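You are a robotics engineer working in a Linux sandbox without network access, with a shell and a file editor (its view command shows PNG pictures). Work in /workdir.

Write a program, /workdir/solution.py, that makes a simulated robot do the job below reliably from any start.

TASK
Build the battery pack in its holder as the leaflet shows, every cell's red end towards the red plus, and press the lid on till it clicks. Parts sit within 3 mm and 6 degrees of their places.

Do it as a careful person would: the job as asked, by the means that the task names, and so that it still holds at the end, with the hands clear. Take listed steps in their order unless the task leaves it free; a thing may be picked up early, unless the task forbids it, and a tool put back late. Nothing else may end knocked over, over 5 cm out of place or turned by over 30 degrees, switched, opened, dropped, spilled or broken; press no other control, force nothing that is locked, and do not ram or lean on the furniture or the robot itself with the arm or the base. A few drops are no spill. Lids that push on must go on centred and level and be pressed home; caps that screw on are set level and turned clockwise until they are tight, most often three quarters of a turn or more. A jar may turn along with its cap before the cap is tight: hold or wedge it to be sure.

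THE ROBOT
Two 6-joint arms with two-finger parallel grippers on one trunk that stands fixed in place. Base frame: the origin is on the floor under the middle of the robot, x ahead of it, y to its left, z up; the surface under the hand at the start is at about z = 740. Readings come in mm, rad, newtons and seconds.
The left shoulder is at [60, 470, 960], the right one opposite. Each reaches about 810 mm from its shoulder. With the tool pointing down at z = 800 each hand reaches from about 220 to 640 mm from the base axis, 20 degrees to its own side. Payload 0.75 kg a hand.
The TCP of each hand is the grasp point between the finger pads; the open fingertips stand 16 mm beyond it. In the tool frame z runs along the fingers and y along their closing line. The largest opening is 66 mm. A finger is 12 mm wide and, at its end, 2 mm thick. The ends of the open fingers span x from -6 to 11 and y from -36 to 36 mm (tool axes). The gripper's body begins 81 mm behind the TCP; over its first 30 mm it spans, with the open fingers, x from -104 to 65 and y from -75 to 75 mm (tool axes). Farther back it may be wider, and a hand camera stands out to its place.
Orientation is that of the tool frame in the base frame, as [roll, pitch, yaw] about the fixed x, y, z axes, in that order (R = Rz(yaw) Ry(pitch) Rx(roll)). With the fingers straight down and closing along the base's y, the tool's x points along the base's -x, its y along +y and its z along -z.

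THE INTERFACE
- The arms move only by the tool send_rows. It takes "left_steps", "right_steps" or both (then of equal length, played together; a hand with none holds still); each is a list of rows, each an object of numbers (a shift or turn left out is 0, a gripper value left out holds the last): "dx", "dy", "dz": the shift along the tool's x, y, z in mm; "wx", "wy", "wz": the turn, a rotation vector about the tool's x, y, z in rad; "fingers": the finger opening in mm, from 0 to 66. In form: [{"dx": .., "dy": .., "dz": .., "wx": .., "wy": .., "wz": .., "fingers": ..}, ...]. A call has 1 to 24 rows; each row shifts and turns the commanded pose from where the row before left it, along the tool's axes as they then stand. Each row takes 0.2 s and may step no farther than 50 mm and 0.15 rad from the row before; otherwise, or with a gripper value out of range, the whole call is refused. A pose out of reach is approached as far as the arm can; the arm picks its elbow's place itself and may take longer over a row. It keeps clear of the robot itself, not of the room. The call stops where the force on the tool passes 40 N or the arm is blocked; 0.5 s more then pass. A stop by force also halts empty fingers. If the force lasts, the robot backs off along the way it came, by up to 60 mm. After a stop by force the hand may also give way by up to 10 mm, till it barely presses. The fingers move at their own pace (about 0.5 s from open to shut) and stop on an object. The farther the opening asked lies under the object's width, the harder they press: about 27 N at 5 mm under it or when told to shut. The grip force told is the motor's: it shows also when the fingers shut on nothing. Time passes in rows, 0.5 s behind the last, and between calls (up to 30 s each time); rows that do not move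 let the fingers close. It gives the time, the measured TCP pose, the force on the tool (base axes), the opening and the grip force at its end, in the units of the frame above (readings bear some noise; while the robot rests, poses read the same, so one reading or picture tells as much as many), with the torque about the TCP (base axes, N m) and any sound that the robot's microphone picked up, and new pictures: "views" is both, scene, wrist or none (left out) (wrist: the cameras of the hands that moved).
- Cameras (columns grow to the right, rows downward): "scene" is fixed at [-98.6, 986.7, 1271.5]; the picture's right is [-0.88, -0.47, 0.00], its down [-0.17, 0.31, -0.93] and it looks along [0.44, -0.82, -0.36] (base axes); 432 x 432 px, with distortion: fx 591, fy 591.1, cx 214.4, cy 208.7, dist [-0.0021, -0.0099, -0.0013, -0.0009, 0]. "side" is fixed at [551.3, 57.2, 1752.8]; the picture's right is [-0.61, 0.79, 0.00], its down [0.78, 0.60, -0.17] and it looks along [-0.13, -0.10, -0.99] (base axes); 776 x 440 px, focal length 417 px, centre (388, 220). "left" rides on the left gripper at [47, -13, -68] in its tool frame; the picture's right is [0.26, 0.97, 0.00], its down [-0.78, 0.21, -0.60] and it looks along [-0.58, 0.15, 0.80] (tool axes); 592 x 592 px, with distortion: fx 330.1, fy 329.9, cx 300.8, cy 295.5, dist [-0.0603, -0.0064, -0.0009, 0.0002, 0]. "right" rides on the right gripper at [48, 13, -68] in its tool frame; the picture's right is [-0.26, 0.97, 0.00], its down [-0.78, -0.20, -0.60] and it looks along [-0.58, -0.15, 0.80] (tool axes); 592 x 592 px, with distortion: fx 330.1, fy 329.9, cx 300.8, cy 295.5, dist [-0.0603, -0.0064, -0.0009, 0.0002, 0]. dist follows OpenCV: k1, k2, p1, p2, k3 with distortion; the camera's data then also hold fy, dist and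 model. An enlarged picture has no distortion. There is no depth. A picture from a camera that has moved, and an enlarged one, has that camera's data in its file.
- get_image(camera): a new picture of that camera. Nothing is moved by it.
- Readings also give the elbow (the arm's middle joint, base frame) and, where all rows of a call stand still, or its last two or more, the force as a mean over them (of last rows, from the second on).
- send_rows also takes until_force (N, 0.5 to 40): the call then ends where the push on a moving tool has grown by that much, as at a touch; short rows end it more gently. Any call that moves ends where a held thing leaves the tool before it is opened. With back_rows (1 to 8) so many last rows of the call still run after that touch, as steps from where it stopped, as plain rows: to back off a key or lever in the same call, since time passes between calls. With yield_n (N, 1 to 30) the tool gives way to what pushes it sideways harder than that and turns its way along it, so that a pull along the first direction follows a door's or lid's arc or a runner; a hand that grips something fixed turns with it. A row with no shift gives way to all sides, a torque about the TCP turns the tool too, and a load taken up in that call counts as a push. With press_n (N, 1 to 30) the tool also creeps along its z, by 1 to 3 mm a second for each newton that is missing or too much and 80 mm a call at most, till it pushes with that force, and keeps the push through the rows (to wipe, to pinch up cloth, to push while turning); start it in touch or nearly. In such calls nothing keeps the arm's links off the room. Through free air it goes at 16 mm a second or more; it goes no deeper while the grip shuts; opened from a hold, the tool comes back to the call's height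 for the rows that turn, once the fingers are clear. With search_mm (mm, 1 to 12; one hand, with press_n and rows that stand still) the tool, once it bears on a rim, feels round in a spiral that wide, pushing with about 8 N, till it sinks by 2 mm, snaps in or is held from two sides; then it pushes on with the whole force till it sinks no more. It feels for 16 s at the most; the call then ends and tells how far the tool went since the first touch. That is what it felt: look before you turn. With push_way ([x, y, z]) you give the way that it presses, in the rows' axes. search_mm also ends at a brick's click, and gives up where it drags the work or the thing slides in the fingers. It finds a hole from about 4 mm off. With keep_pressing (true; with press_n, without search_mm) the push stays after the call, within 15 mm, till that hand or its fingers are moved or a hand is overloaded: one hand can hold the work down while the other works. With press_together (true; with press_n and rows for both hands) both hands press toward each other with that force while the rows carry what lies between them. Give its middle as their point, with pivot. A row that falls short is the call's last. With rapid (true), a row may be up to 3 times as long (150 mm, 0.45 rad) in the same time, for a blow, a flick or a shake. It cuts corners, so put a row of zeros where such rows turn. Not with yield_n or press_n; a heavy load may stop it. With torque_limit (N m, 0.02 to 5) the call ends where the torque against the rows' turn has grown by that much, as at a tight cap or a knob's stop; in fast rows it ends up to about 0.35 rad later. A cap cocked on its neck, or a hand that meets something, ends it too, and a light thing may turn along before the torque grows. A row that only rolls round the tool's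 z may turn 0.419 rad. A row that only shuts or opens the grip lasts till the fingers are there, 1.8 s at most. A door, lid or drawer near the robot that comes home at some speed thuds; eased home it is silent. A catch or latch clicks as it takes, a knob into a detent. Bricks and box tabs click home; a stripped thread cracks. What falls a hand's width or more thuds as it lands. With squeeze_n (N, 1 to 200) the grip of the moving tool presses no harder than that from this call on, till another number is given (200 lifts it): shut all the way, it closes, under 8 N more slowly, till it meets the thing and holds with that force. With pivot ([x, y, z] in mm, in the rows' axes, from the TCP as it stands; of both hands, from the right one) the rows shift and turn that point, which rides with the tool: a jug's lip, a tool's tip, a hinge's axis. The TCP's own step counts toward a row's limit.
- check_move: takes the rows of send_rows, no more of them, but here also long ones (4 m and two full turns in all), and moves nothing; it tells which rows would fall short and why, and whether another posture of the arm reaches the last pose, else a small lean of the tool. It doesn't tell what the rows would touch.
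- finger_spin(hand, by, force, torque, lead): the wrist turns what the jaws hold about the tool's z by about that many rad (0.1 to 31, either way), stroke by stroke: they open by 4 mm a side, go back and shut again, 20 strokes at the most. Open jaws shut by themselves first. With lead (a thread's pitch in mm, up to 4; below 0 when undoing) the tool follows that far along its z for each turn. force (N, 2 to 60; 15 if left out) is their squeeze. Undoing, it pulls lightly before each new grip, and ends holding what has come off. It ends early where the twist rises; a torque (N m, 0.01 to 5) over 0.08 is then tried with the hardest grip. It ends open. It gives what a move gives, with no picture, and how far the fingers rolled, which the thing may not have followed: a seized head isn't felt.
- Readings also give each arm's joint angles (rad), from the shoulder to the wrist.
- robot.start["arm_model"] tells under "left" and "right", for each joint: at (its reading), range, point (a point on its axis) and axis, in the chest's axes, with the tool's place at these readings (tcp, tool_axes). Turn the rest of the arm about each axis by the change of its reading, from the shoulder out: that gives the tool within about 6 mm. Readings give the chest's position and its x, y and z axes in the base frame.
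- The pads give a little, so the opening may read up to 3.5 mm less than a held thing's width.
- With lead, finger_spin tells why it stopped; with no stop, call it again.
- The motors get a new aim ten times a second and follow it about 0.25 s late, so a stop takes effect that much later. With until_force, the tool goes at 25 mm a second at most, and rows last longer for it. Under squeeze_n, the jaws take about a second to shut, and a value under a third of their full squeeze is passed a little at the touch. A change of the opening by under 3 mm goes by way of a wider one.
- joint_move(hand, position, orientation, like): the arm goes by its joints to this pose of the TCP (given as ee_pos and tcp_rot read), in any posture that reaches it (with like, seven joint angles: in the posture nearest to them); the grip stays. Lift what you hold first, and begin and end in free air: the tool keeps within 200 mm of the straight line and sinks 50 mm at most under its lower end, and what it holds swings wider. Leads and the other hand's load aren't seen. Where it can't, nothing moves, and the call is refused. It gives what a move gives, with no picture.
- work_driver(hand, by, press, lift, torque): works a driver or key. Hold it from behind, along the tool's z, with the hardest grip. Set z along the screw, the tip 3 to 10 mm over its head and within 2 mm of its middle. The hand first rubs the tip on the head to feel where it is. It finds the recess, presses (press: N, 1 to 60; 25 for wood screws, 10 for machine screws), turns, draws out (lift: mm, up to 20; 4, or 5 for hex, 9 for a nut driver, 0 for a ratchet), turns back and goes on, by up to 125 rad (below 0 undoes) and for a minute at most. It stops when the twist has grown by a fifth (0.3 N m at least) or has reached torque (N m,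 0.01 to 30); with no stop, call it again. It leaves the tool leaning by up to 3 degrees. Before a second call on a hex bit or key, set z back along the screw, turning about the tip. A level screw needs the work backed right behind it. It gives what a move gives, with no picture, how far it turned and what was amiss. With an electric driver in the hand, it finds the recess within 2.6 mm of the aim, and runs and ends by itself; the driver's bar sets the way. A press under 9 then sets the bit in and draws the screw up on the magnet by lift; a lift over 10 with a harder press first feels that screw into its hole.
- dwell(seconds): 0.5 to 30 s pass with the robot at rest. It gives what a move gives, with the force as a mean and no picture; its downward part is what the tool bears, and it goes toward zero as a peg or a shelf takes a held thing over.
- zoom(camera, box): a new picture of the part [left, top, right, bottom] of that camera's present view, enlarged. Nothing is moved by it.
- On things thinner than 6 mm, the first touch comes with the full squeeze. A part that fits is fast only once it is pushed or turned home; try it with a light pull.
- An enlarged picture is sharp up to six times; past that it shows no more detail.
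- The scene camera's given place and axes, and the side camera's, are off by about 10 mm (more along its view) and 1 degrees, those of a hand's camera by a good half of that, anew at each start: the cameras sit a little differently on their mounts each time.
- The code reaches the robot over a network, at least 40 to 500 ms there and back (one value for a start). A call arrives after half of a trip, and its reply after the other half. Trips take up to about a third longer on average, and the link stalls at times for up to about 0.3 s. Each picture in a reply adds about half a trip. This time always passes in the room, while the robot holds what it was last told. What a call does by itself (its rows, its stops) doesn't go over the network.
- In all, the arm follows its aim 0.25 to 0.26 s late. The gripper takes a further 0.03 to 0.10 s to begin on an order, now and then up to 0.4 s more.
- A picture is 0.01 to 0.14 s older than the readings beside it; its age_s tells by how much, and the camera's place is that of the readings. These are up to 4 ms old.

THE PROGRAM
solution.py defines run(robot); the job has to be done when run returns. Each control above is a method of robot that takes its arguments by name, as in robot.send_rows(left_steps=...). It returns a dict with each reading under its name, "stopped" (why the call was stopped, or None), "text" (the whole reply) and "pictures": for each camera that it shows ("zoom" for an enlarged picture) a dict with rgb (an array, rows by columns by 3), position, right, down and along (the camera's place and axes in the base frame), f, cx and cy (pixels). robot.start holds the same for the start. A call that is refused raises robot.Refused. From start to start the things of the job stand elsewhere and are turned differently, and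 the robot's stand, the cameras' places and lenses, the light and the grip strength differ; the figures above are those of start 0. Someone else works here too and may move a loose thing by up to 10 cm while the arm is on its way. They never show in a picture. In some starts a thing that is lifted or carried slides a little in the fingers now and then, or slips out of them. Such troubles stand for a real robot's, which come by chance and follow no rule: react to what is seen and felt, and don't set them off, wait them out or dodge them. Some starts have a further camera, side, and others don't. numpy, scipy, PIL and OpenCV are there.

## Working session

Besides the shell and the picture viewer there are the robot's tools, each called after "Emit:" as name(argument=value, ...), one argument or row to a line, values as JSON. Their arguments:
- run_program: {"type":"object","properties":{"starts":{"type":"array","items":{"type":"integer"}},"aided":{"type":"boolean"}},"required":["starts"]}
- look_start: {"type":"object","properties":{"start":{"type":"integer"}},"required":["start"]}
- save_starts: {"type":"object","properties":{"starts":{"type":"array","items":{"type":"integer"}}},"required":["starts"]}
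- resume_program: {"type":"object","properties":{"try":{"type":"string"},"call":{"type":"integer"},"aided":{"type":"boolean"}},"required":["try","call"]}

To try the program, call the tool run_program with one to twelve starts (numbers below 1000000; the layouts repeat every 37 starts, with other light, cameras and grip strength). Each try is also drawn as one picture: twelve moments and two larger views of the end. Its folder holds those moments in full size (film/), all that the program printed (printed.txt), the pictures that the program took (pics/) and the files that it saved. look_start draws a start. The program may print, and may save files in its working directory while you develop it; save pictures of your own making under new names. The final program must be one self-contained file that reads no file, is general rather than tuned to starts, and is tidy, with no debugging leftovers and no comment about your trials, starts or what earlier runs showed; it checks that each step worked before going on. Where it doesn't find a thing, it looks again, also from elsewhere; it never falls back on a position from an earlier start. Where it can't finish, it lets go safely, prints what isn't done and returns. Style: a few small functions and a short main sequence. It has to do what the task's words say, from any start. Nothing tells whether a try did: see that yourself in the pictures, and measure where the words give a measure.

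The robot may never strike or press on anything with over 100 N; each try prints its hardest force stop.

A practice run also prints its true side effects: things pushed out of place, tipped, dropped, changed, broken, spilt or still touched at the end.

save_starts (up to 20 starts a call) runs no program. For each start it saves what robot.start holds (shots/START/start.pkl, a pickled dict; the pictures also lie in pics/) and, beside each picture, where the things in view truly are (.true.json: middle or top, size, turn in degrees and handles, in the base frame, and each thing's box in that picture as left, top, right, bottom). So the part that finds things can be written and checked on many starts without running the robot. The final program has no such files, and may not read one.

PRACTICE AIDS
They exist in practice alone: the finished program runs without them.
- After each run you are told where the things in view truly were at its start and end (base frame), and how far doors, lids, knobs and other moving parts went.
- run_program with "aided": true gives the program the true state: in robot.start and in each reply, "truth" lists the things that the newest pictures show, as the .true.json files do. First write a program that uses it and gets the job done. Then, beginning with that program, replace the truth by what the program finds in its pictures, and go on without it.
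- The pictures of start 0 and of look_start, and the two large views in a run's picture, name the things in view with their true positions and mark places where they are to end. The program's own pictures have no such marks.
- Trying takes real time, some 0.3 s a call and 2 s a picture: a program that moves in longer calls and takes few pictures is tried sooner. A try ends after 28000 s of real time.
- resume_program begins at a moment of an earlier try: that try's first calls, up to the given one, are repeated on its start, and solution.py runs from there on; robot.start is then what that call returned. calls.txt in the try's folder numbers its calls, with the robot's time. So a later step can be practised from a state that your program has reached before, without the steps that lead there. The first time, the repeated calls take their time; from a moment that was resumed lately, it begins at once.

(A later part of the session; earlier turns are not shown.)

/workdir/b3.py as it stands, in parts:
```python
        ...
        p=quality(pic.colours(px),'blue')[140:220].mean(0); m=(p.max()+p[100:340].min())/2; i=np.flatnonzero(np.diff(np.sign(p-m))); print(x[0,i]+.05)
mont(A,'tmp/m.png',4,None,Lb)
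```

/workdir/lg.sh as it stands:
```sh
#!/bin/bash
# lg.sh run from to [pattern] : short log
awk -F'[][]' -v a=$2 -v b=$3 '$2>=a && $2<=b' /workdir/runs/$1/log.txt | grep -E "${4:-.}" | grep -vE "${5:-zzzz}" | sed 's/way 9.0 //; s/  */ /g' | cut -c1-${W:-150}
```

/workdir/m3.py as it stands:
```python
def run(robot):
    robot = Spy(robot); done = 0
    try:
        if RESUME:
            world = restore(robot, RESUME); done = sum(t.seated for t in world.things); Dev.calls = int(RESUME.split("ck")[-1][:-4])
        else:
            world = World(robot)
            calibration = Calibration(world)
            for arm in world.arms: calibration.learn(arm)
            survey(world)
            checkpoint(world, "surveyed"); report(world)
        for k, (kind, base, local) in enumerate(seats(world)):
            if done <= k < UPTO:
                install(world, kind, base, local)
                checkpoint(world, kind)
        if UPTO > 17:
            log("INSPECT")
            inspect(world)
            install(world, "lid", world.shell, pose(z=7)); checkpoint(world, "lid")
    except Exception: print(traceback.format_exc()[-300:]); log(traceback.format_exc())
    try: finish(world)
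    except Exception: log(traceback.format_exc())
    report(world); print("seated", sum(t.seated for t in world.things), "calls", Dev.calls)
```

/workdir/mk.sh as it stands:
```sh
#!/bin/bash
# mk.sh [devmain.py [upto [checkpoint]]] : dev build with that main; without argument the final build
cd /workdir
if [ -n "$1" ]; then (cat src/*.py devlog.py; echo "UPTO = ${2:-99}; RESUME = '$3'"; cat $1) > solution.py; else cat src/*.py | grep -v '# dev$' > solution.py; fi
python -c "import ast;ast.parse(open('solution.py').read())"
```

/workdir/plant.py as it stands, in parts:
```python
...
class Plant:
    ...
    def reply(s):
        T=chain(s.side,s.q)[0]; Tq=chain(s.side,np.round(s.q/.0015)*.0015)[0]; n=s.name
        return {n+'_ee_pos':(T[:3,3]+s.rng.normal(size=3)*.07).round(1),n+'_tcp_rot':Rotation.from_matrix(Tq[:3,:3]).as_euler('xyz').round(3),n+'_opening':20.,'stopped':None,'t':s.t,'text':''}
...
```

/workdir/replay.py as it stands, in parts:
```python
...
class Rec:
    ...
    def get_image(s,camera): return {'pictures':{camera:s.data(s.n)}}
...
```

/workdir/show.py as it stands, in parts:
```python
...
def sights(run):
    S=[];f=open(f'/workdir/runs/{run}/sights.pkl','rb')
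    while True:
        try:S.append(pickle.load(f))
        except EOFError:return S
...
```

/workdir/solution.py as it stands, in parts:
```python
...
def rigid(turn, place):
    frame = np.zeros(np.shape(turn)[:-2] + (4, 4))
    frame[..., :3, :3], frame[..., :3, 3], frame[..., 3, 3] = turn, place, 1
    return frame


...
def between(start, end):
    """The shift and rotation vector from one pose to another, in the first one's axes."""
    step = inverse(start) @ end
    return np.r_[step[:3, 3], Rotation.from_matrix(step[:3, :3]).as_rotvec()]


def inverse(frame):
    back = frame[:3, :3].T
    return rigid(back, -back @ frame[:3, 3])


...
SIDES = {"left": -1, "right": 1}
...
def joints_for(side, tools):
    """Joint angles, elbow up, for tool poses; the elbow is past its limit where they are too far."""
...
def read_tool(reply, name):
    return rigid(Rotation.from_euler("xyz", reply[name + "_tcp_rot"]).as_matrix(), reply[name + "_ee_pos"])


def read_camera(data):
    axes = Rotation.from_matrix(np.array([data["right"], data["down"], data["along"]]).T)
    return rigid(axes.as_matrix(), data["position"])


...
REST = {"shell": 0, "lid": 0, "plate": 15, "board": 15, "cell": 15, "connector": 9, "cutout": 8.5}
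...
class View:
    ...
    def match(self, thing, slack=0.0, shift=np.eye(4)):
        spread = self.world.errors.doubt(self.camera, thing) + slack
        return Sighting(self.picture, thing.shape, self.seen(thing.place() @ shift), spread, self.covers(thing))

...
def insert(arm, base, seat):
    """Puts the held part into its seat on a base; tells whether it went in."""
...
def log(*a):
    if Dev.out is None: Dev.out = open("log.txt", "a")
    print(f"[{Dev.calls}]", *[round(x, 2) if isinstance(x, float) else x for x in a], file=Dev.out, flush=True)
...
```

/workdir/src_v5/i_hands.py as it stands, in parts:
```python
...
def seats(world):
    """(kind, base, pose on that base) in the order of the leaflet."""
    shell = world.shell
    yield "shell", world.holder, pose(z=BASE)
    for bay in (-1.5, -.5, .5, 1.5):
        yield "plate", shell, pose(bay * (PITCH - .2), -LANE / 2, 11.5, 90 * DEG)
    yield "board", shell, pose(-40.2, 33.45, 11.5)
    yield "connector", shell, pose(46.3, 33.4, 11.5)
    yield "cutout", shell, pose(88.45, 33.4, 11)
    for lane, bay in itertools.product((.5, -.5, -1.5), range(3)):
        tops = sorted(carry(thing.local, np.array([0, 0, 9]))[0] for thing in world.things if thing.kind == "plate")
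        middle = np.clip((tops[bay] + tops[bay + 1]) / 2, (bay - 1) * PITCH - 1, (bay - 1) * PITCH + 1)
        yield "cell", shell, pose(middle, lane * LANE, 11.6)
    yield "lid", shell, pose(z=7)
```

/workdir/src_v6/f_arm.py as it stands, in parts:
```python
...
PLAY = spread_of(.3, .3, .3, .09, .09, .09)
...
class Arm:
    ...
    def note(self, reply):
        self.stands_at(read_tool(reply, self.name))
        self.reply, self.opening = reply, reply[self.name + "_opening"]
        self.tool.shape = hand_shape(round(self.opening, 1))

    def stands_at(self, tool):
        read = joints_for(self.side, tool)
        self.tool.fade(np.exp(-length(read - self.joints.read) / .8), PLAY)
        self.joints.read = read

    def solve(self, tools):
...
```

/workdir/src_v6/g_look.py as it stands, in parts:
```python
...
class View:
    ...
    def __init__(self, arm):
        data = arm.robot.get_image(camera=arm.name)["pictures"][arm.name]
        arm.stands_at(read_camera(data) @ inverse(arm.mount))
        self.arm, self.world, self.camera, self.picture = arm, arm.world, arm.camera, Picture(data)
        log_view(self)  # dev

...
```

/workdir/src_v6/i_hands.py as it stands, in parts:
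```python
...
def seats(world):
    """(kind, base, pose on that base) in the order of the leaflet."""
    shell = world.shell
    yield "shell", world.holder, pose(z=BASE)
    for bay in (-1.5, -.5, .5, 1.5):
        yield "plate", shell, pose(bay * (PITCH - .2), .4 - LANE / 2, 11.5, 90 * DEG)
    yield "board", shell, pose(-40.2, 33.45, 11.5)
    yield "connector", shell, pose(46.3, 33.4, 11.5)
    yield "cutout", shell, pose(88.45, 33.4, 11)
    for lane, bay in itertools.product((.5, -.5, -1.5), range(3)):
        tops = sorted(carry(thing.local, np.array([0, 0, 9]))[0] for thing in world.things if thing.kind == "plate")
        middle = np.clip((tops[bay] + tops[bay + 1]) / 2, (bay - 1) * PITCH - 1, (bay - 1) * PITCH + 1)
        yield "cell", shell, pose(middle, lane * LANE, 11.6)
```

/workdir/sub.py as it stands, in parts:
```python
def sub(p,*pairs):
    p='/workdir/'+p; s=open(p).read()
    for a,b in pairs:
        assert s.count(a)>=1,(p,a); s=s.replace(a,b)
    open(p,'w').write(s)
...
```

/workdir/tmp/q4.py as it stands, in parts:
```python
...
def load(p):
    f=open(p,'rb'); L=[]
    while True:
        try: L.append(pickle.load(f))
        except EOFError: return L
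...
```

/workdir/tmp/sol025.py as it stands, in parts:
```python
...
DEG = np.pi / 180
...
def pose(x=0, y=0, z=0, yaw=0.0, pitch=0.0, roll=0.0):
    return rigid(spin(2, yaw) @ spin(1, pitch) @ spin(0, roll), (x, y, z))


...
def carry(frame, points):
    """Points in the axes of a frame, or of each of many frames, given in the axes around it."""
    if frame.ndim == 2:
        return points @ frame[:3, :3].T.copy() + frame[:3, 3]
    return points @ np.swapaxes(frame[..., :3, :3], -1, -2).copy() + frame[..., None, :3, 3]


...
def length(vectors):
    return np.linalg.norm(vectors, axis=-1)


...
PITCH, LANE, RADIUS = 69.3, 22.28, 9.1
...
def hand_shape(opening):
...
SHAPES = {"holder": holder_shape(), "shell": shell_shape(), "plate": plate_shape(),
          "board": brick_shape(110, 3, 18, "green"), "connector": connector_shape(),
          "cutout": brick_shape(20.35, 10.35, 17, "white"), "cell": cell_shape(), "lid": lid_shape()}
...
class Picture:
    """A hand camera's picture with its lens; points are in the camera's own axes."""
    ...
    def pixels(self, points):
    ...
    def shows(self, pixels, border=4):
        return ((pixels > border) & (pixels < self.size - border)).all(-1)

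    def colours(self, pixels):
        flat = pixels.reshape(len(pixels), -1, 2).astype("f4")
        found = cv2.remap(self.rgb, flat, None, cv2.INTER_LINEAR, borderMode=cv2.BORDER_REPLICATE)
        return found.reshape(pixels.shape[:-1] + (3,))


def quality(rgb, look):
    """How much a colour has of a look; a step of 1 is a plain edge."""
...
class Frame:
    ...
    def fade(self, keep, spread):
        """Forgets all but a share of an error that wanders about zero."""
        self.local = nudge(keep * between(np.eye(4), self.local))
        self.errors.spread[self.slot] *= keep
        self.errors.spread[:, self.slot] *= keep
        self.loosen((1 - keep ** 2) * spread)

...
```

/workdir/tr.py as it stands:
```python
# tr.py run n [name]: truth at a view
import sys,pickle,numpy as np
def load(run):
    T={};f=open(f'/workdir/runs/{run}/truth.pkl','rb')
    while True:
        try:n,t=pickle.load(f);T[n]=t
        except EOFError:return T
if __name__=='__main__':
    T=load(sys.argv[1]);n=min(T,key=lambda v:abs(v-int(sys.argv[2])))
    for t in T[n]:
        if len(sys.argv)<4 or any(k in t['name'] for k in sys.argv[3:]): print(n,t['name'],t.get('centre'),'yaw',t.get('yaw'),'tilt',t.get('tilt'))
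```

```bash
cd /workdir; cat > tmp/q5.py <<'E'
import sys,json,glob; sys.path.insert(0,'/workdir')
exec(open('/workdir/solution.py').read())
for d in ('runs/028_start97','runs/028_start87'):
    O=pickle.load(open(d+'/out.pkl','rb'))
    for arm in SIDES:
        R=[o for o in O if o[0]==arm]
        T=np.array([read_tool(o[2],arm) for o in R]); C=np.array([read_camera(o[4]) for o in R])
        A=np.array([np.c_[t[:3,:3],np.eye(3)] for t in T]); b=C[:,:3,3]-T[:,:3,3]
        x=np.linalg.lstsq(A.reshape(-1,6),b.ravel(),rcond=None)[0]; r=b-A@x
        print(d[-2:],arm,x,'res',r.std(0),'start',r[0])
        Ms=[inverse(t)@c for t,c in zip(T,C)]; mean=rigid(Rotation.from_matrix(np.array(Ms)[:,:3,:3]).mean().as_matrix(),x[:3])
        print('  mount axes',mean[:3,:3].T.round(4).tolist())
        rot=np.array([t[:3,:3]@mean[:3,:3]@between(mean,m)[3:] for m,t in zip(Ms,T)])*1e3
        print('  rot res mrad',rot.std(0),'start',rot[0])
        J=np.array([o[2][arm+'_joint angles'] for o in R])[:,[0,1,3,4,5,6]]
        for nm,TT in (('tool',T),('cam',C@inverse(mean))):
            D=(joints_for(SIDES[arm],TT)-J)*1e3; print('  joints',nm,D.mean(0),D.std(0))
        print('  after-reply motion',np.array([read_tool(o[2],arm)[:3,3]-read_tool(o[3],arm)[:3,3] for o in R[1:]]).std(0))
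E
python tmp/q5.py
```

```text
97 left [ 47.49 -12.59 -67.89  -1.02  -0.58  -0.83] res [0.15 0.1  0.12] start [-0.18  0.01 -0.2 ]
  mount axes [[0.2567, 0.9665, 0.0001], [-0.7754, 0.206, -0.5969], [-0.5769, 0.1531, 0.8023]]
  rot res mrad [0.49 0.83 0.61] start [ 1.36 -0.29 -0.22]
  joints tool [ 0.17  0.04 -0.34 -0.27  0.18  0.9 ] [0.81 0.92 1.17 1.3  1.06 0.92]
  joints cam [ 2.51 -0.11  2.84 -0.23 -2.05  3.36] [0.79 1.33 1.96 1.   1.58 1.2 ]
  after-reply motion [0.43 0.37 0.53]
97 right [ 47.59  12.6  -68.05   1.54   0.47   0.88] res [0.13 0.16 0.16] start [0.04 0.02 0.05]
  mount axes [[-0.2554, 0.9668, -0.0004], [-0.7758, -0.2052, -0.5966], [-0.5769, -0.1521, 0.8025]]
  rot res mrad [0.59 0.49 0.57] start [0.6  0.85 0.47]
  joints tool [-0.06 -0.13  0.26 -0.23 -1.04  0.69] [0.81 0.8  0.97 0.99 1.16 1.11]
  joints cam [ -1.32   4.71 -10.77   0.36   5.04  -0.47] [0.94 2.24 4.21 1.2  2.68 2.19]
  after-reply motion [0.43 0.56 0.65]
87 left [ 47.55 -12.65 -67.68  -0.67  -0.97  -0.64] res [0.14 0.12 0.13] start [ 0.22 -0.03 -0.09]
  mount axes [[0.2552, 0.9669, -0.0003], [-0.776, 0.2047, -0.5966], [-0.5768, 0.1525, 0.8025]]
  rot res mrad [0.44 0.57 0.66] start [-0.7  -0.55 -0.1 ]
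  joints tool [-0.06  0.68 -0.4   0.3   0.22  0.7 ] [0.55 0.72 0.97 1.33 1.19 1.03]
  joints cam [ 2.55  1.74  0.12 -0.6  -1.81  3.85] [0.65 1.   1.39 1.24 1.44 0.81]
  after-reply motion [0.45 0.6  0.47]
87 right [ 47.47  12.56 -67.82   1.05   1.19   1.04] res [0.15 0.12 0.16] start [-0.38 -0.22  0.11]
  mount axes [[-0.2562, 0.9666, 0.0003], [-0.7757, -0.2054, -0.5968], [-0.5768, -0.1531, 0.8024]]
  rot res mrad [0.7  0.67 0.41] start [-1.05 -1.01  0.01]
  joints tool [-0.26 -0.26  0.36 -0.02 -1.03  1.23] [0.86 0.81 1.56 1.21 1.59 0.87]
  joints cam [  0.58   4.39 -10.95  -0.93   5.1    2.58] [0.58 2.11 3.72 0.93 2.22 1.39]
  after-reply motion [0.58 0.58 0.46]
```

```bash
cd /workdir; cat > e2.py <<'E'
from sub import *
sub('src/g_look.py',('''        data = arm.robot.get_image(camera=arm.name)["pictures"][arm.name]
        arm.stands_at(read_camera(data) @ inverse(arm.mount))
''','''        arm.note(arm.robot.dwell(seconds=.5))
        data = arm.robot.get_image(camera=arm.name)["pictures"][arm.name]
'''))
sub('src/f_arm.py',('''        self.stands_at(read_tool(reply, self.name))
        self.reply, self.opening = reply, reply[self.name + "_opening"]
        self.tool.shape = hand_shape(round(self.opening, 1))

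    def stands_at(self, tool):
        read = joints_for(self.side, tool)
        self.tool.fade(np.exp(-length(read - self.joints.read) / .8), PLAY)
        self.joints.read = read
''','''        read = joints_for(self.side, read_tool(reply, self.name))
        self.tool.fade(np.exp(-length(read - self.joints.read) / .8), PLAY)
        self.joints.read, self.reply, self.opening = read, reply, reply[self.name + "_opening"]
        self.tool.shape = hand_shape(round(self.opening, 1))
'''))
sub('src/i_hands.py',('pose(bay * (PITCH - .2), .4 - LANE / 2, 11.5, 90 * DEG)','pose(bay * (PITCH - .2), -LANE / 2, 11.5, 90 * DEG)'))
E
python e2.py
W=150 ./lg.sh 025_start79 40 180 "view|plate|board" | grep -v "NOT plate 0.[0-6]" | head -70; python tr.py 025_start79 70
```

```text
[42] view right tool (501.1 -31.5 900.9 | -163.0 -29.3 11.6) open 66.1
[45] view right tool (522.7 -72.8 841.2 | 140.6 -37.8 126.8) open 66.1
[48] view right tool (493.0 -24.2 921.8 | -164.6 14.2 -96.0) open 66.1
[50] view right tool (462.5 -12.4 834.9 | -140.3 -37.7 -26.9) open 66.1
[52] view right tool (488.8 11.3 896.2 | 179.5 -30.3 20.8) open 66.1
[54] view right tool (411.2 -37.0 969.5 | -164.9 -14.6 16.1) open 66.1
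[54] NOT plate 0.99/12 way 1.0 (492.5 236.2 755.0 | 0.0 -0.0 13.1) 
[54] NOT plate 0.99/6 way 1.0 (483.2 275.2 755.0 | 0.0 -0.0 13.1) 
[54] NOT board 0.82/9 way 1.0 (532.7 289.2 755.2 | 0.0 -0.1 -77.0) 
[58] view left tool (520.7 349.0 979.4 | -163.9 -14.6 -144.0) open 66.1
[58] NOT plate 0.99/14 way 1.0 (493.6 234.9 755.1 | 0.0 0.0 13.3) 
[58] NOT plate 0.99/10 way 1.0 (484.3 273.9 755.1 | 0.0 0.0 13.3) 
[58] NOT plate 0.99/10 way 1.0 (465.5 351.8 755.0 | 0.0 0.0 13.3) 
[58] NOT plate 0.98/10 way 1.0 (475.0 312.8 755.1 | 0.0 0.0 13.3) 
[58] NOT plate 0.78/13 way 1.0 (534.5 302.0 755.0 | 0.0 0.0 -76.6) 
[58] NOT board 0.89/22 way 1.0 (533.7 305.8 754.9 | 0.0 0.0 -76.6) 
[60] view left tool (399.9 292.3 982.0 | -179.8 -15.0 -159.7) open 66.1
[60] NOT plate 0.98/6 way 1.0 (474.9 313.4 755.1 | 0.0 -0.0 13.2) 
[60] NOT plate 0.98/6 way 1.0 (484.0 274.4 755.1 | 0.0 -0.0 13.1) 
[60] NOT plate 0.96/6 way 1.0 (465.6 352.5 755.1 | 0.0 -0.1 13.3) 
[60] NOT plate 0.73/11 way 1.0 (531.1 316.1 755.0 | 0.0 0.0 -76.7) 
[60] NOT plate 0.70/10 way 1.0 (506.9 238.6 755.0 | -0.0 -0.0 13.5) 
[60] NOT board 0.78/19 way 1.0 (529.2 303.6 755.0 | 0.0 0.0 -76.7) 
[62] view left tool (641.6 331.5 963.3 | -163.0 -28.9 -68.6) open 66.1
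[62] NOT plate 0.98/3 way 1.0 (492.2 233.7 755.0 | -0.0 0.0 13.5) 
[64] view left tool (586.0 157.4 959.3 | -162.3 -28.8 -88.9) open 66.1
[64] NOT plate 0.99/8 way 1.0 (483.8 274.3 755.0 | 0.0 -0.0 13.2) 
[64] NOT plate 0.90/11 way 1.0 (857.7 90.9 755.0 | -0.0 0.1 60.3) 
[64] NOT plate 0.80/12 way 1.0 (538.6 283.0 755.0 | -0.0 -0.0 -76.9) 
[64] NOT plate 0.77/12 way 1.0 (733.4 50.2 755.2 | 0.0 -0.0 66.4) 
[64] NOT plate 0.77/10 way 1.0 (504.1 237.7 755.0 | 0.0 -0.0 13.1) 
[64] NOT plate 0.72/12 way 1.0 (712.2 51.1 755.0 | -0.0 0.0 68.0) 
[64] NOT board 0.88/20 way 1.0 (533.1 306.3 755.0 | -0.0 0.0 -76.6) 
[64] NOT board 0.21/16 way 1.0 (865.6 90.4 754.9 | 0.0 -0.0 -120.1) 
[66] view left tool (606.2 417.9 975.5 | -165.1 -14.6 -63.6) open 66.1
[66] NOT plate 0.98/6 way 1.0 (475.2 312.6 755.1 | -0.0 0.1 13.4) 
[66] NOT plate 0.97/7 way 1.0 (465.8 351.6 755.1 | 0.0 0.1 13.3) 
[66] NOT plate 0.79/12 way 1.0 (783.2 407.2 755.0 | 0.0 0.0 -46.6) 
[66] NOT board 0.60/23 way 1.0 (536.3 297.0 754.6 | -0.0 0.1 -76.7) 
[68] view left tool (442.6 437.5 979.0 | -179.9 -15.1 -59.8) open 66.1
[68] NOT plate 0.99/10 way 1.0 (465.8 351.9 755.1 | -0.0 0.0 13.3) 
[68] NOT plate 0.99/10 way 1.0 (474.9 312.9 755.2 | 0.0 0.0 13.3) 
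[68] NOT plate 0.75/12 way 1.0 (390.3 426.3 755.0 | 0.0 0.0 -0.3) 
[68] NOT board 0.53/12 way 1.0 (528.0 328.0 755.0 | 0.0 0.0 -76.9) 
[70] view left tool (699.3 400.4 944.6 | -146.1 -25.6 -96.0) open 66.1
[70] see plate 0.82/12 way 1.0 (786.3 404.9 755.0 | 0.0 0.0 -46.1) 
[70] NOT plate 0.80/9 way 1.0 (876.0 420.3 755.0 | -0.0 -0.0 -0.2) 
[70] NOT plate 0.73/12 way 1.0 (716.9 185.9 755.1 | -0.0 0.0 -0.8) 
[70] NOT plate 0.71/10 way 1.0 (823.7 420.5 755.0 | -0.0 0.0 0.2) 
[73] view right tool (527.4 -294.9 977.3 | 164.2 -14.8 144.2) open 66.1
[73] NOT plate 0.93/13 way 1.0 (426.6 -400.2 755.0 | -0.0 0.0 -87.7) 
[73] see plate 0.90/12 way 1.0 (646.8 -177.7 755.1 | -0.0 -0.0 90.5) 
[73] NOT board 0.48/23 way 1.0 (558.5 -213.7 755.1 | 0.0 0.0 -88.8) 
[73] NOT board 0.44/22 way 1.0 (593.3 -213.2 755.0 | 0.0 0.0 -89.4) 
[73] NOT board 0.26/21 way 1.0 (631.2 -172.9 755.0 | 0.0 -0.0 -90.0) 
[75] view right tool (460.2 -246.7 981.1 | 179.7 -15.0 139.9) open 66.1
[75] NOT plate 0.90/7 way 1.0 (523.4 -176.2 755.0 | -0.0 0.0 -89.4) 
[75] NOT plate 0.72/12 way 1.0 (534.1 -269.6 755.0 | -0.0 0.0 90.2) 
[75] NOT board 0.38/23 way 1.0 (520.2 -202.6 755.0 | 0.0 -0.0 -90.4) 
[75] NOT board 0.28/22 way 1.0 (518.1 -255.3 755.0 | 0.0 0.0 -89.7) 
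[75] NOT board 0.22/25 way 1.0 (482.6 -175.1 755.0 | 0.0 0.0 -90.0) 
[77] view right tool (573.1 -272.2 975.2 | 164.7 -14.6 103.9) open 66.1
[77] NOT plate 0.83/7 way 1.0 (600.2 -181.4 755.0 | 0.0 0.0 -89.4) 
[77] NOT plate 0.72/10 way 1.0 (853.8 -136.0 755.0 | -0.0 -0.0 64.6) 
[77] NOT board 0.85/7 way 1.0 (485.3 -289.7 755.0 | 0.0 0.0 -89.4) 
[77] NOT board 0.66/25 way 1.0 (559.6 -213.7 755.1 | 0.0 0.0 -89.5) 
[77] NOT board 0.61/13 way 1.0 (484.4 -207.8 755.0 | 0.0 0.0 -89.4) 
[80] view left tool (398.3 219.7 979.4 | -164.4 -13.7 -164.1) open 66.1
[80] NOT plate 0.98/10 way 1.0 (493.6 235.2 755.1 | 0.0 -0.0 13.4) 
[80] NOT plate 0.97/6 way 1.0 (484.2 274.4 755.1 | 0.0 -0.0 13.4) 
70 grey pack shell [407.0, 34.0, 746.0] yaw -112.0 tilt 0
70 nickel contact plate [459.0, 353.0, 755.0] yaw -76.0 tilt 0
70 nickel contact plate [468.0, 314.0, 755.0] yaw -76.0 tilt 0
70 nickel contact plate [478.0, 275.0, 755.0] yaw -76.0 tilt 0
70 nickel contact plate [487.0, 236.0, 755.0] yaw -76.0 tilt 0
70 green guard board [526.0, 308.0, 755.0] yaw -76.0 tilt 0
70 blue pack connector [634.0, 71.0, 749.0] yaw 80.0 tilt 0
70 white thermal cutout [391.0, 237.0, 748.0] yaw -66.0 tilt 0
70 lithium cell [485.0, -177.0, 755.0] yaw -89.0 tilt 9
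70 lithium cell [486.0, -261.0, 755.0] yaw 91.0 tilt 9
70 lithium cell [523.0, -177.0, 755.0] yaw -89.0 tilt 9
70 lithium cell [524.0, -261.0, 755.0] yaw -89.0 tilt 9
70 lithium cell [561.0, -176.0, 755.0] yaw 91.0 tilt 9
70 lithium cell [562.0, -260.0, 755.0] yaw -89.0 tilt 9
70 lithium cell [599.0, -176.0, 755.0] yaw 91.0 tilt 9
70 lithium cell [600.0, -260.0, 755.0] yaw -89.0 tilt 9
```

```bash
cd /workdir; W=150 ./lg.sh 025_start79 52 180 " see " | head -30; echo; W=150 ./lg.sh 025_start78 52 180 " see " | head -30;  python tr.py 025_start78 70 | head -9
```

```text
[52] see holder 0.65/237 (560.1 38.7 739.7 | 0.3 -0.1 -90.3) [ 0.1 -0.21 -0.22 0.26 -0.11 -0.04]
[54] see shell 0.59/305 way 1.0 (408.2 34.5 740.1 | 0.3 -0.3 -112.2) 
[54] see lid 0.60/35 way 0.4 (483.2 321.4 738.9 | -0.0 0.4 103.2) 
[60] see cutout 0.99/6 way 1.0 (396.6 237.0 748.5 | -0.0 -0.0 -65.6) 
[70] see plate 0.82/12 way 1.0 (786.3 404.9 755.0 | 0.0 0.0 -46.1) 
[73] see plate 0.90/12 way 1.0 (646.8 -177.7 755.1 | -0.0 -0.0 90.5) 
[73] see cell 0.79/17 way 1.0 (528.5 -262.3 755.0 | 0.0 0.0 -89.4) 
[73] see cell 0.79/20 way 1.0 (489.5 -178.6 755.1 | -0.0 0.1 -89.4) 
[73] see cell 0.78/19 way 1.0 (527.8 -178.3 755.0 | 0.0 0.1 -89.4) 
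[73] see cell 0.77/18 way 1.0 (490.2 -262.5 754.9 | -0.0 0.0 90.4) 
[73] see cell 0.74/17 way 1.0 (566.6 -262.0 754.8 | 0.0 -0.0 -89.4) 
[73] see cell 0.73/18 way 1.0 (565.8 -177.4 754.9 | -0.0 0.0 90.5) 
[73] see cell 0.71/16 way 1.0 (604.8 -261.6 754.9 | 0.0 -0.0 -89.3) 
[73] see cell 0.71/17 way 1.0 (604.1 -177.2 754.9 | -0.0 0.0 90.5) 
[94] see connector 0.94/44 way 1.0 (639.6 68.2 749.1 | 0.0 -0.1 -100.6) 
[96] see plate 0.86/14 way 1.0 (597.0 421.6 755.0 | -0.0 0.0 -0.3) 
[177] see shell 0.60/526 (409.3 33.6 741.7 | -0.2 0.2 -112.3) [ 0.69 1.37 1.65 -0.47 0.38 -0.08]

[53] see holder 0.68/232 way 1.0 (558.7 83.9 740.1 | 0.0 0.0 -90.5) [1.14 0.15 0.16 0.02 0.04 0. ]
[56] see holder 0.69/170 way 0.2 (559.0 85.1 740.2 | 0.0 -0.0 -90.5) [-0.33 0.32 0.28 -0. -0.01 0.01]
[58] see shell 0.63/291 way 1.0 (390.0 58.4 740.6 | -0.1 -0.5 -90.8) 
[58] see plate 0.92/12 way 1.0 (452.2 -132.7 755.1 | 0.0 -0.0 -78.8) 
[58] see plate 0.89/12 way 1.0 (489.5 -125.5 755.0 | 0.0 -0.0 -78.6) 
[58] see plate 0.88/12 way 1.0 (526.3 -118.1 755.1 | 0.0 -0.0 -79.2) 
[58] see plate 0.85/12 way 1.0 (415.1 -139.9 755.0 | -0.0 -0.0 -78.5) 
[61] see lid 0.95/65 way 0.9 (656.8 441.2 740.6 | 0.7 0.1 73.4) 
[61] see board 0.95/23 way 1.0 (465.1 318.9 754.8 | 0.0 0.1 -92.8) 
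[61] see cutout 0.97/5 way 1.0 (685.0 215.0 748.5 | 0.0 0.0 -46.7) 
[76] see cell 0.93/17 way 1.0 (500.6 -209.2 755.0 | 0.0 0.0 -78.9) 
[76] see cell 0.92/18 way 1.0 (388.0 -231.0 755.0 | -0.0 0.0 101.1) 
[76] see cell 0.89/17 way 1.0 (425.7 -223.9 755.0 | 0.0 0.0 -79.0) 
[76] see cell 0.87/18 way 1.0 (463.2 -216.6 755.0 | 0.0 0.0 -78.9) 
[78] see cell 0.86/17 way 1.0 (372.3 -148.7 755.0 | 0.0 0.0 -78.8) 
[97] see connector 0.85/44 way 1.0 (663.8 133.6 749.1 | 0.1 -0.1 -86.6) 
[180] see shell 0.60/509 (390.7 57.8 740.5 | -0.2 0.0 -90.8) [ 0.68 0.6 0.19 0.04 0.46 -0.08]
69 grey pack shell [390.0, 61.0, 746.0] yaw -90.0 tilt 0
69 nickel contact plate [406.0, 386.0, 755.0] yaw -92.0 tilt 0
69 nickel contact plate [404.0, 346.0, 755.0] yaw -92.0 tilt 0
69 nickel contact plate [402.0, 306.0, 755.0] yaw -92.0 tilt 0
69 nickel contact plate [401.0, 266.0, 755.0] yaw -92.0 tilt 0
69 green guard board [458.0, 324.0, 755.0] yaw -92.0 tilt 0
69 blue pack connector [659.0, 140.0, 749.0] yaw -86.0 tilt 0
69 white thermal cutout [679.0, 221.0, 748.0] yaw -46.0 tilt 0
69 lithium cell [371.0, -145.0, 755.0] yaw -78.0 tilt 9
```

```bash
cd /workdir; ./mk.sh m3.py; cat > cand.py <<'E'
# cand.py RUN... : survey candidates with truth labels -> tmp/cand.pkl
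import sys,json,glob,re
exec(open('/workdir/solution.py').read())
def load(p):
    f=open(p,'rb'); L=[]
    while True:
        try: L.append(pickle.load(f))
        except EOFError: return L
def pic(d,n):
    D=pickle.load(open(f'{d}/v{n}.pkl','rb')); D['rgb']=cv2.imread(f'{d}/v{n}.png')[...,::-1]; return D
if __name__=='__main__':
  out=[]
  for r in sys.argv[1:]:
    for d in sorted(glob.glob(f'runs/{r}_start*')):
        L=open(d+'/log.txt').read().split('\n')
        first=[int(l.split()[0][1:-1]) for l in L if ' PLAN ' in l][0]
        rows=[l for l in L if re.match(r'\[\d+\]   (see|NOT) ',l)]
        S=load(d+'/sights.pkl'); T=dict(load(d+'/truth.pkl'))
        allT=[t for n in T if n<=first for t in T[n] if 'centre' in t]
        lids=[[float(x) for x in l.split('at (')[1].split()[:2]] for l in L if 'PLAN lid' in l][:1]
        for l,s in zip(rows,S):
            if s['n']>first or s['kind'] in('holder','hand'): continue
            w=l.split(); sup,amt=map(float,w[3].split('/')); P=s['camera']@s['place']
            C=[t['centre'][:2] for t in allT if s['kind'] in t['name'].split()]+(lids if s['kind']=='lid' else [])
            true=None if not C else bool(length(np.array(C)-P[:2,3]).min()<16)
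            out.append(dict(d=d,n=s['n'],kind=s['kind'],true=true,sup=sup,amt=amt,way=float(w[5]),place=s['place'],P=P,ok=s['ok']))
  pickle.dump(out,open('tmp/cand.pkl','wb'))
  for k in REST:
    for tr in (True,False,None):
        B=[o for o in out if o['kind']==k and o['true']==tr and o['amt']>4 and o['way']>.3]
        B.sort(key=lambda o:o['sup']*(1 if tr else -1))
        print(k,tr,len(B),' '.join('%.2f/%d'%(o['sup'],o['amt']) for o in B[:18]))
E
python cand.py 021 022 025
```

```text
Traceback (most recent call last):
  File "/workdir/cand.py", line 16, in <module>
    first=[int(l.split()[0][1:-1]) for l in L if ' PLAN ' in l][0]
          ~~~~~~~~~~~~~~~~~~~~~~~~~~~~~~~~~~~~~~~~~~~~~~~~~~~~~^^^
IndexError: list index out of range
```

```bash
cd /workdir; sed -i "s/ if ' PLAN ' in l\]\[0\]/ if ' PLAN ' in l]+[999]; first=first[0]/" cand.py; python cand.py 021 022 025
```

```text
Traceback (most recent call last):
  File "/workdir/cand.py", line 18, in <module>
    S=load(d+'/sights.pkl'); T=dict(load(d+'/truth.pkl'))
  File "/workdir/cand.py", line 5, in load
    f=open(p,'rb'); L=[]
FileNotFoundError: [Errno 2] No such file or directory: 'runs/021_start32/sights.pkl'
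```

```bash
cd /workdir; python cand.py 022 025
```

```text
shell True 24 0.52/274 0.52/310 0.54/275 0.54/279 0.55/295 0.56/300 0.56/317 0.58/294 0.59/305 0.60/296 0.61/310 0.61/288 0.62/289 0.62/277 0.62/284 0.63/285 0.63/291 0.63/273
shell False 0 
shell None 0 
lid True 15 0.83/81 0.86/84 0.89/83 0.90/59 0.91/84 0.91/86 0.91/61 0.92/87 0.92/88 0.93/62 0.94/54 0.94/54 0.95/28 0.95/65 0.96/81
lid False 90 0.73/22 0.73/13 0.73/18 0.65/26 0.52/85 0.50/82 0.48/31 0.48/93 0.47/70 0.47/87 0.47/75 0.45/83 0.44/84 0.44/85 0.42/87 0.42/88 0.41/61 0.36/50
lid None 52 0.95/48 0.94/54 0.93/87 0.93/46 0.93/63 0.92/88 0.91/76 0.86/87 0.65/26 0.60/35 0.53/87 0.49/80 0.44/82 0.43/33 0.38/69 0.37/60 0.37/50 0.37/59
plate True 161 0.51/7 0.59/7 0.60/11 0.63/11 0.78/12 0.80/12 0.83/14 0.85/14 0.86/8 0.88/13 0.88/14 0.88/13 0.88/13 0.89/13 0.89/12 0.90/13 0.91/12 0.91/14
plate False 307 0.93/13 0.92/12 0.91/11 0.91/13 0.91/9 0.90/10 0.90/11 0.90/11 0.90/12 0.90/7 0.90/7 0.89/7 0.89/12 0.89/11 0.88/13 0.88/10 0.88/12 0.87/7
plate None 0 
board True 54 0.46/21 0.51/12 0.56/23 0.56/14 0.57/21 0.58/6 0.59/22 0.59/12 0.59/23 0.60/23 0.62/16 0.63/8 0.63/12 0.63/20 0.64/12 0.65/21 0.65/21 0.66/22
board False 137 0.85/7 0.83/7 0.82/9 0.69/18 0.67/28 0.66/25 0.66/30 0.65/25 0.63/11 0.63/14 0.62/12 0.61/13 0.59/24 0.57/10 0.56/25 0.56/24 0.55/14 0.55/10
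board None 0 
cell True 238 0.10/12 0.11/12 0.15/14 0.23/12 0.26/14 0.56/18 0.58/18 0.59/14 0.59/18 0.60/15 0.60/18 0.61/16 0.62/16 0.62/17 0.62/18 0.63/16 0.63/8 0.64/16
cell False 47 0.91/16 0.90/19 0.89/15 0.88/16 0.88/15 0.87/16 0.87/7 0.86/23 0.86/23 0.86/14 0.85/16 0.85/10 0.85/14 0.84/10 0.83/16 0.83/7 0.83/9 0.82/15
cell None 0 
connector True 57 0.15/36 0.18/24 0.18/31 0.18/17 0.19/24 0.23/21 0.23/14 0.32/6 0.37/31 0.40/6 0.43/29 0.43/36 0.43/25 0.47/31 0.48/34 0.49/10 0.51/36 0.51/24
connector False 333 0.67/5 0.59/12 0.53/8 0.43/7 0.43/7 0.43/9 0.41/7 0.38/6 0.38/9 0.35/11 0.35/7 0.35/11 0.32/8 0.32/26 0.32/26 0.31/6 0.30/10 0.30/31
connector None 0 
cutout True 25 0.68/6 0.71/5 0.78/5 0.82/6 0.86/5 0.87/6 0.89/6 0.90/6 0.90/6 0.92/6 0.93/6 0.93/5 0.94/5 0.97/6 0.97/5 0.98/6 0.98/5 0.98/5
cutout False 60 0.68/5 0.67/6 0.67/6 0.67/6 0.66/6 0.66/6 0.66/6 0.66/5 0.66/6 0.66/6 0.66/6 0.65/6 0.65/6 0.65/5 0.65/6 0.64/5 0.64/6 0.64/5
cutout None 0 
```

```bash
cd /workdir; cat > crop.py <<'E'
from cand import *
O=pickle.load(open('tmp/cand.pkl','rb')); kind=sys.argv[1]; lo=float(sys.argv[2])
def crop(o):
    D=pic(o['d'],o['n']); p=Picture(D); u=p.pixels(o['place'][:3,3]); h=int(max(25,330*SHAPES[kind].high[0]*1.3/length(o['place'][:3,3])))
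    im=cv2.getRectSubPix(np.ascontiguousarray(D['rgb'][...,::-1]),(2*h,2*h),tuple(map(float,u))); im=cv2.resize(im,(150,150),interpolation=cv2.INTER_CUBIC)
    cv2.putText(im,'%s %.2f'%(o['d'][-2:],o['sup']),(2,12),0,.45,(255,0,255) if not o['true'] else (255,80,0),1); return im
F=sorted([o for o in O if o['kind']==kind and o['true']==False and o['sup']>lo and o['amt']>4],key=lambda o:-o['sup'])[:30]
T=sorted([o for o in O if o['kind']==kind and o['true'] and o['sup']>lo and o['amt']>4],key=lambda o:o['sup']); T=T[::max(1,len(T)//20)][:20]
I=[crop(o) for o in F]; I+=[np.zeros((150,150,3),'u1')]*(-len(I)%10); I+=[crop(o) for o in T]; I+=[np.zeros((150,150,3),'u1')]*(-len(I)%10)
cv2.imwrite('tmp/m.png',np.vstack([np.hstack(I[k:k+10]) for k in range(0,len(I),10)]))
E
python crop.py plate .75
```

```text
(no output)
```

View /workdir/tmp/m.png

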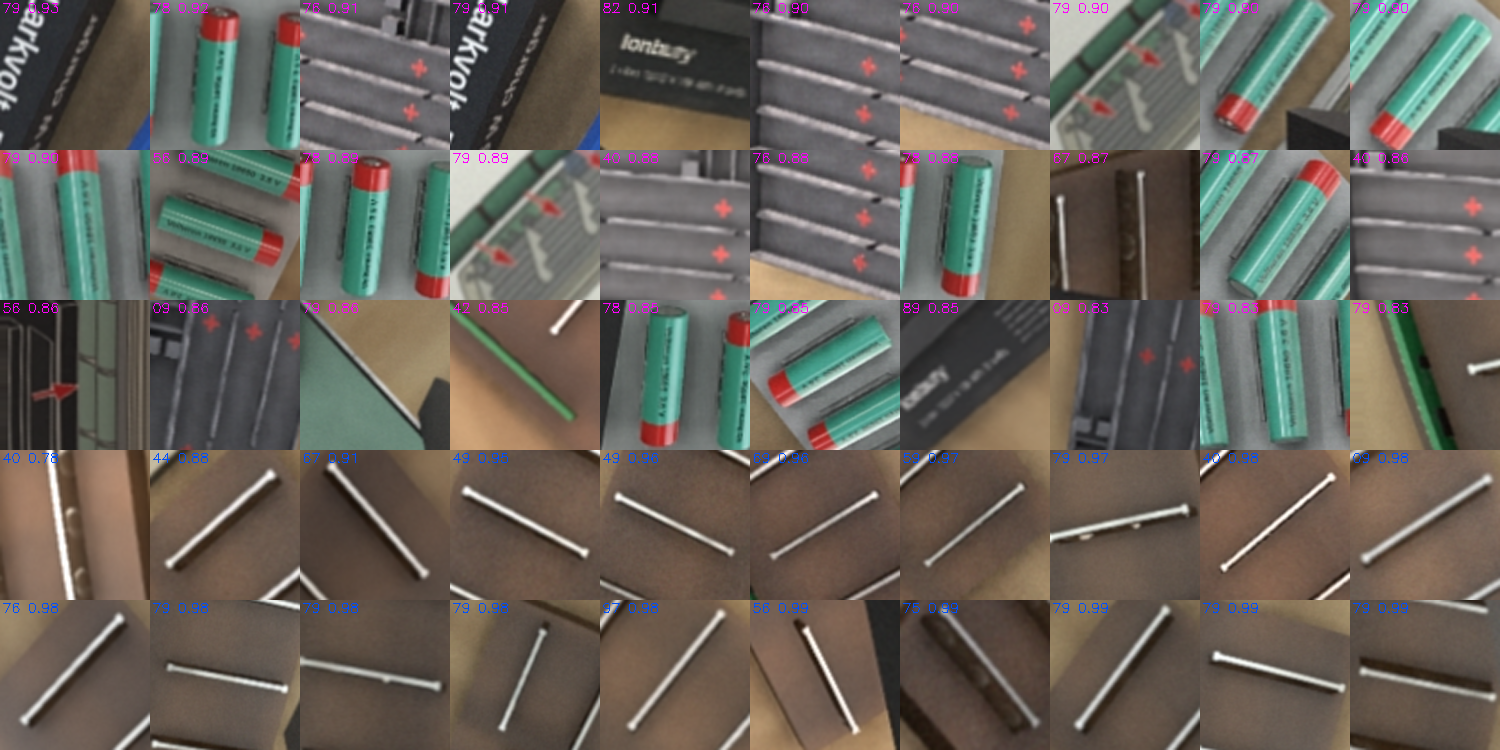

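```bash
cd /workdir; cat > feat.py <<'E'
from cand import *
O=pickle.load(open('tmp/cand.pkl','rb'))
for kind,lo in (('plate',.7),('board',.45)):
  R={True:[],False:[]}
  for o in O:
    if o['kind']==kind and o['sup']>lo and o['amt']>4:
        p=Picture(pic(o['d'],o['n'])); h=SHAPES[kind].high[0]
        line=lambda y:p.pixels(carry(o['place'],np.array([[x,y,9] for x in np.linspace(-.8*h,.8*h,15)])))
        if not p.shows(line(0)).all(): continue
        top,a,b=(np.median(p.colours(line(y)[None])[0],0) for y in (0,-7,7))
        q=lambda c:15*(c[0]-c[2])/(c.sum()+40)
        R[o['true']].append((o['sup'],min(q(a),q(b)),q(top),quality(top,'light')-max(quality(a,'light'),quality(b,'light')),quality(top,'green'),o['d'][-2:]+'/%d'%o['n']))
  for tr in (True,False):
    A=np.array([r[:5] for r in R[tr]]); print(kind,tr,len(A)); print(np.quantile(A,[0,.03,.1,.5,.9,.97,1],axis=0).T)
  print([(r[5],np.round(r[:5],1).tolist()) for r in R[False] if r[1]>.7][:25])
  print([(r[5],np.round(r[:5],1).tolist()) for r in R[True] if r[1]<.9][:25])
E
python feat.py
```

```text
plate True 155
[[ 0.78  0.87  0.92  0.98  0.99  0.99  1.  ]
 [ 0.76  0.86  0.97  1.3   1.76  1.91  2.08]
 [-0.15 -0.05  0.02  0.21  0.53  0.64  0.96]
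 [ 2.07  2.68  3.12  3.78  4.41  4.68  4.75]
 [ 0.15  0.15  0.15  0.15  0.15  0.15  0.15]]
plate False 80
[[ 0.71  0.72  0.73  0.81  0.9   0.91  0.93]
 [-2.38 -2.22 -1.76 -0.21  1.05  1.53  1.75]
 [-1.37 -1.33 -1.19 -0.2   0.45  0.59  0.82]
 [-0.41  0.03  0.79  1.6   2.63  3.09  4.08]
 [ 0.15  0.15  0.15  0.15  2.18  2.44  2.82]]
[('42/62', [0.8, 1.8, -0.0, 1.0, 1.7]), ('67/56', [0.9, 1.6, 0.6, 2.8, 0.1]), ('09/62', [0.8, 1.1, -0.9, 1.1, 2.7]), ('75/58', [0.8, 1.5, -0.5, 1.1, 2.2]), ('79/58', [0.8, 1.1, -0.7, 1.5, 2.4]), ('79/64', [0.8, 1.0, -0.6, 1.3, 2.2]), ('79/64', [0.8, 1.1, 0.2, 3.3, 0.1]), ('79/82', [0.7, 1.0, -0.5, 1.1, 2.0]), ('79/94', [0.7, 1.1, -0.9, 1.1, 2.8]), ('87/65', [0.8, 1.0, -0.6, 1.1, 2.1]), ('87/65', [0.8, 0.9, -0.6, 1.0, 2.0]), ('88/59', [0.8, 0.9, -0.8, 1.2, 2.5]), ('88/59', [0.8, 0.9, -0.7, 1.2, 2.4]), ('97/59', [0.8, 1.6, -0.3, 1.3, 2.1])]
[('07/63', [1.0, 0.8, -0.1, 3.1, 0.1]), ('07/63', [1.0, 0.8, -0.1, 3.8, 0.1]), ('07/63', [1.0, 0.8, -0.1, 3.7, 0.1]), ('07/63', [1.0, 0.9, -0.1, 3.3, 0.1]), ('79/118', [1.0, 0.8, 0.2, 3.2, 0.1]), ('79/126', [1.0, 0.8, -0.0, 4.0, 0.1])]
board True 49
[[ 0.46  0.56  0.59  0.7   0.92  0.95  0.96]
 [-0.96 -0.05  0.25  1.05  1.45  1.61  1.78]
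 [-1.29 -1.08 -0.96 -0.6  -0.27  0.16  0.42]
 [-6.72 -4.52 -4.05  1.12  1.37  1.6   2.22]
 [ 1.2   1.47  1.93  2.43  3.58  3.79  4.38]]
board False 19
[[ 0.47  0.47  0.48  0.61  0.72  0.84  0.85]
 [-1.81 -1.77 -1.67 -1.24  0.11  1.32  1.69]
 [-2.62 -2.6  -2.55 -2.33 -0.89  0.31  0.68]
 [-3.75 -3.69 -3.56 -0.74  0.63  2.31  3.39]
 [ 0.15  0.15  1.62  3.04  3.25  3.59  3.95]]
[('56/60', [0.6, 1.7, 0.7, 3.4, 0.1]), ('79/110', [0.7, 1.0, -1.1, -3.6, 4.0])]
[('67/61', [0.6, -0.2, 0.1, -0.4, 1.2]), ('07/63', [0.7, 0.2, -0.6, -3.3, 2.7]), ('76/58', [0.5, 0.5, 0.2, -3.7, 1.3]), ('76/60', [0.8, 0.1, -0.8, -6.7, 3.3]), ('79/60', [0.8, 0.4, -0.7, -4.1, 3.5]), ('79/80', [0.8, 0.3, -1.0, -4.5, 3.9]), ('79/90', [0.6, -1.0, -0.6, -0.3, 2.4]), ('79/112', [0.9, 0.5, -0.7, 0.2, 2.5]), ('79/120', [0.6, 0.8, -0.6, -4.0, 3.4]), ('79/140', [0.8, 0.2, -0.9, -4.6, 3.7]), ('79/172', [0.9, 0.5, -0.7, 0.2, 2.6]), ('87/65', [0.6, 0.9, -0.4, -2.6, 2.5])]
```

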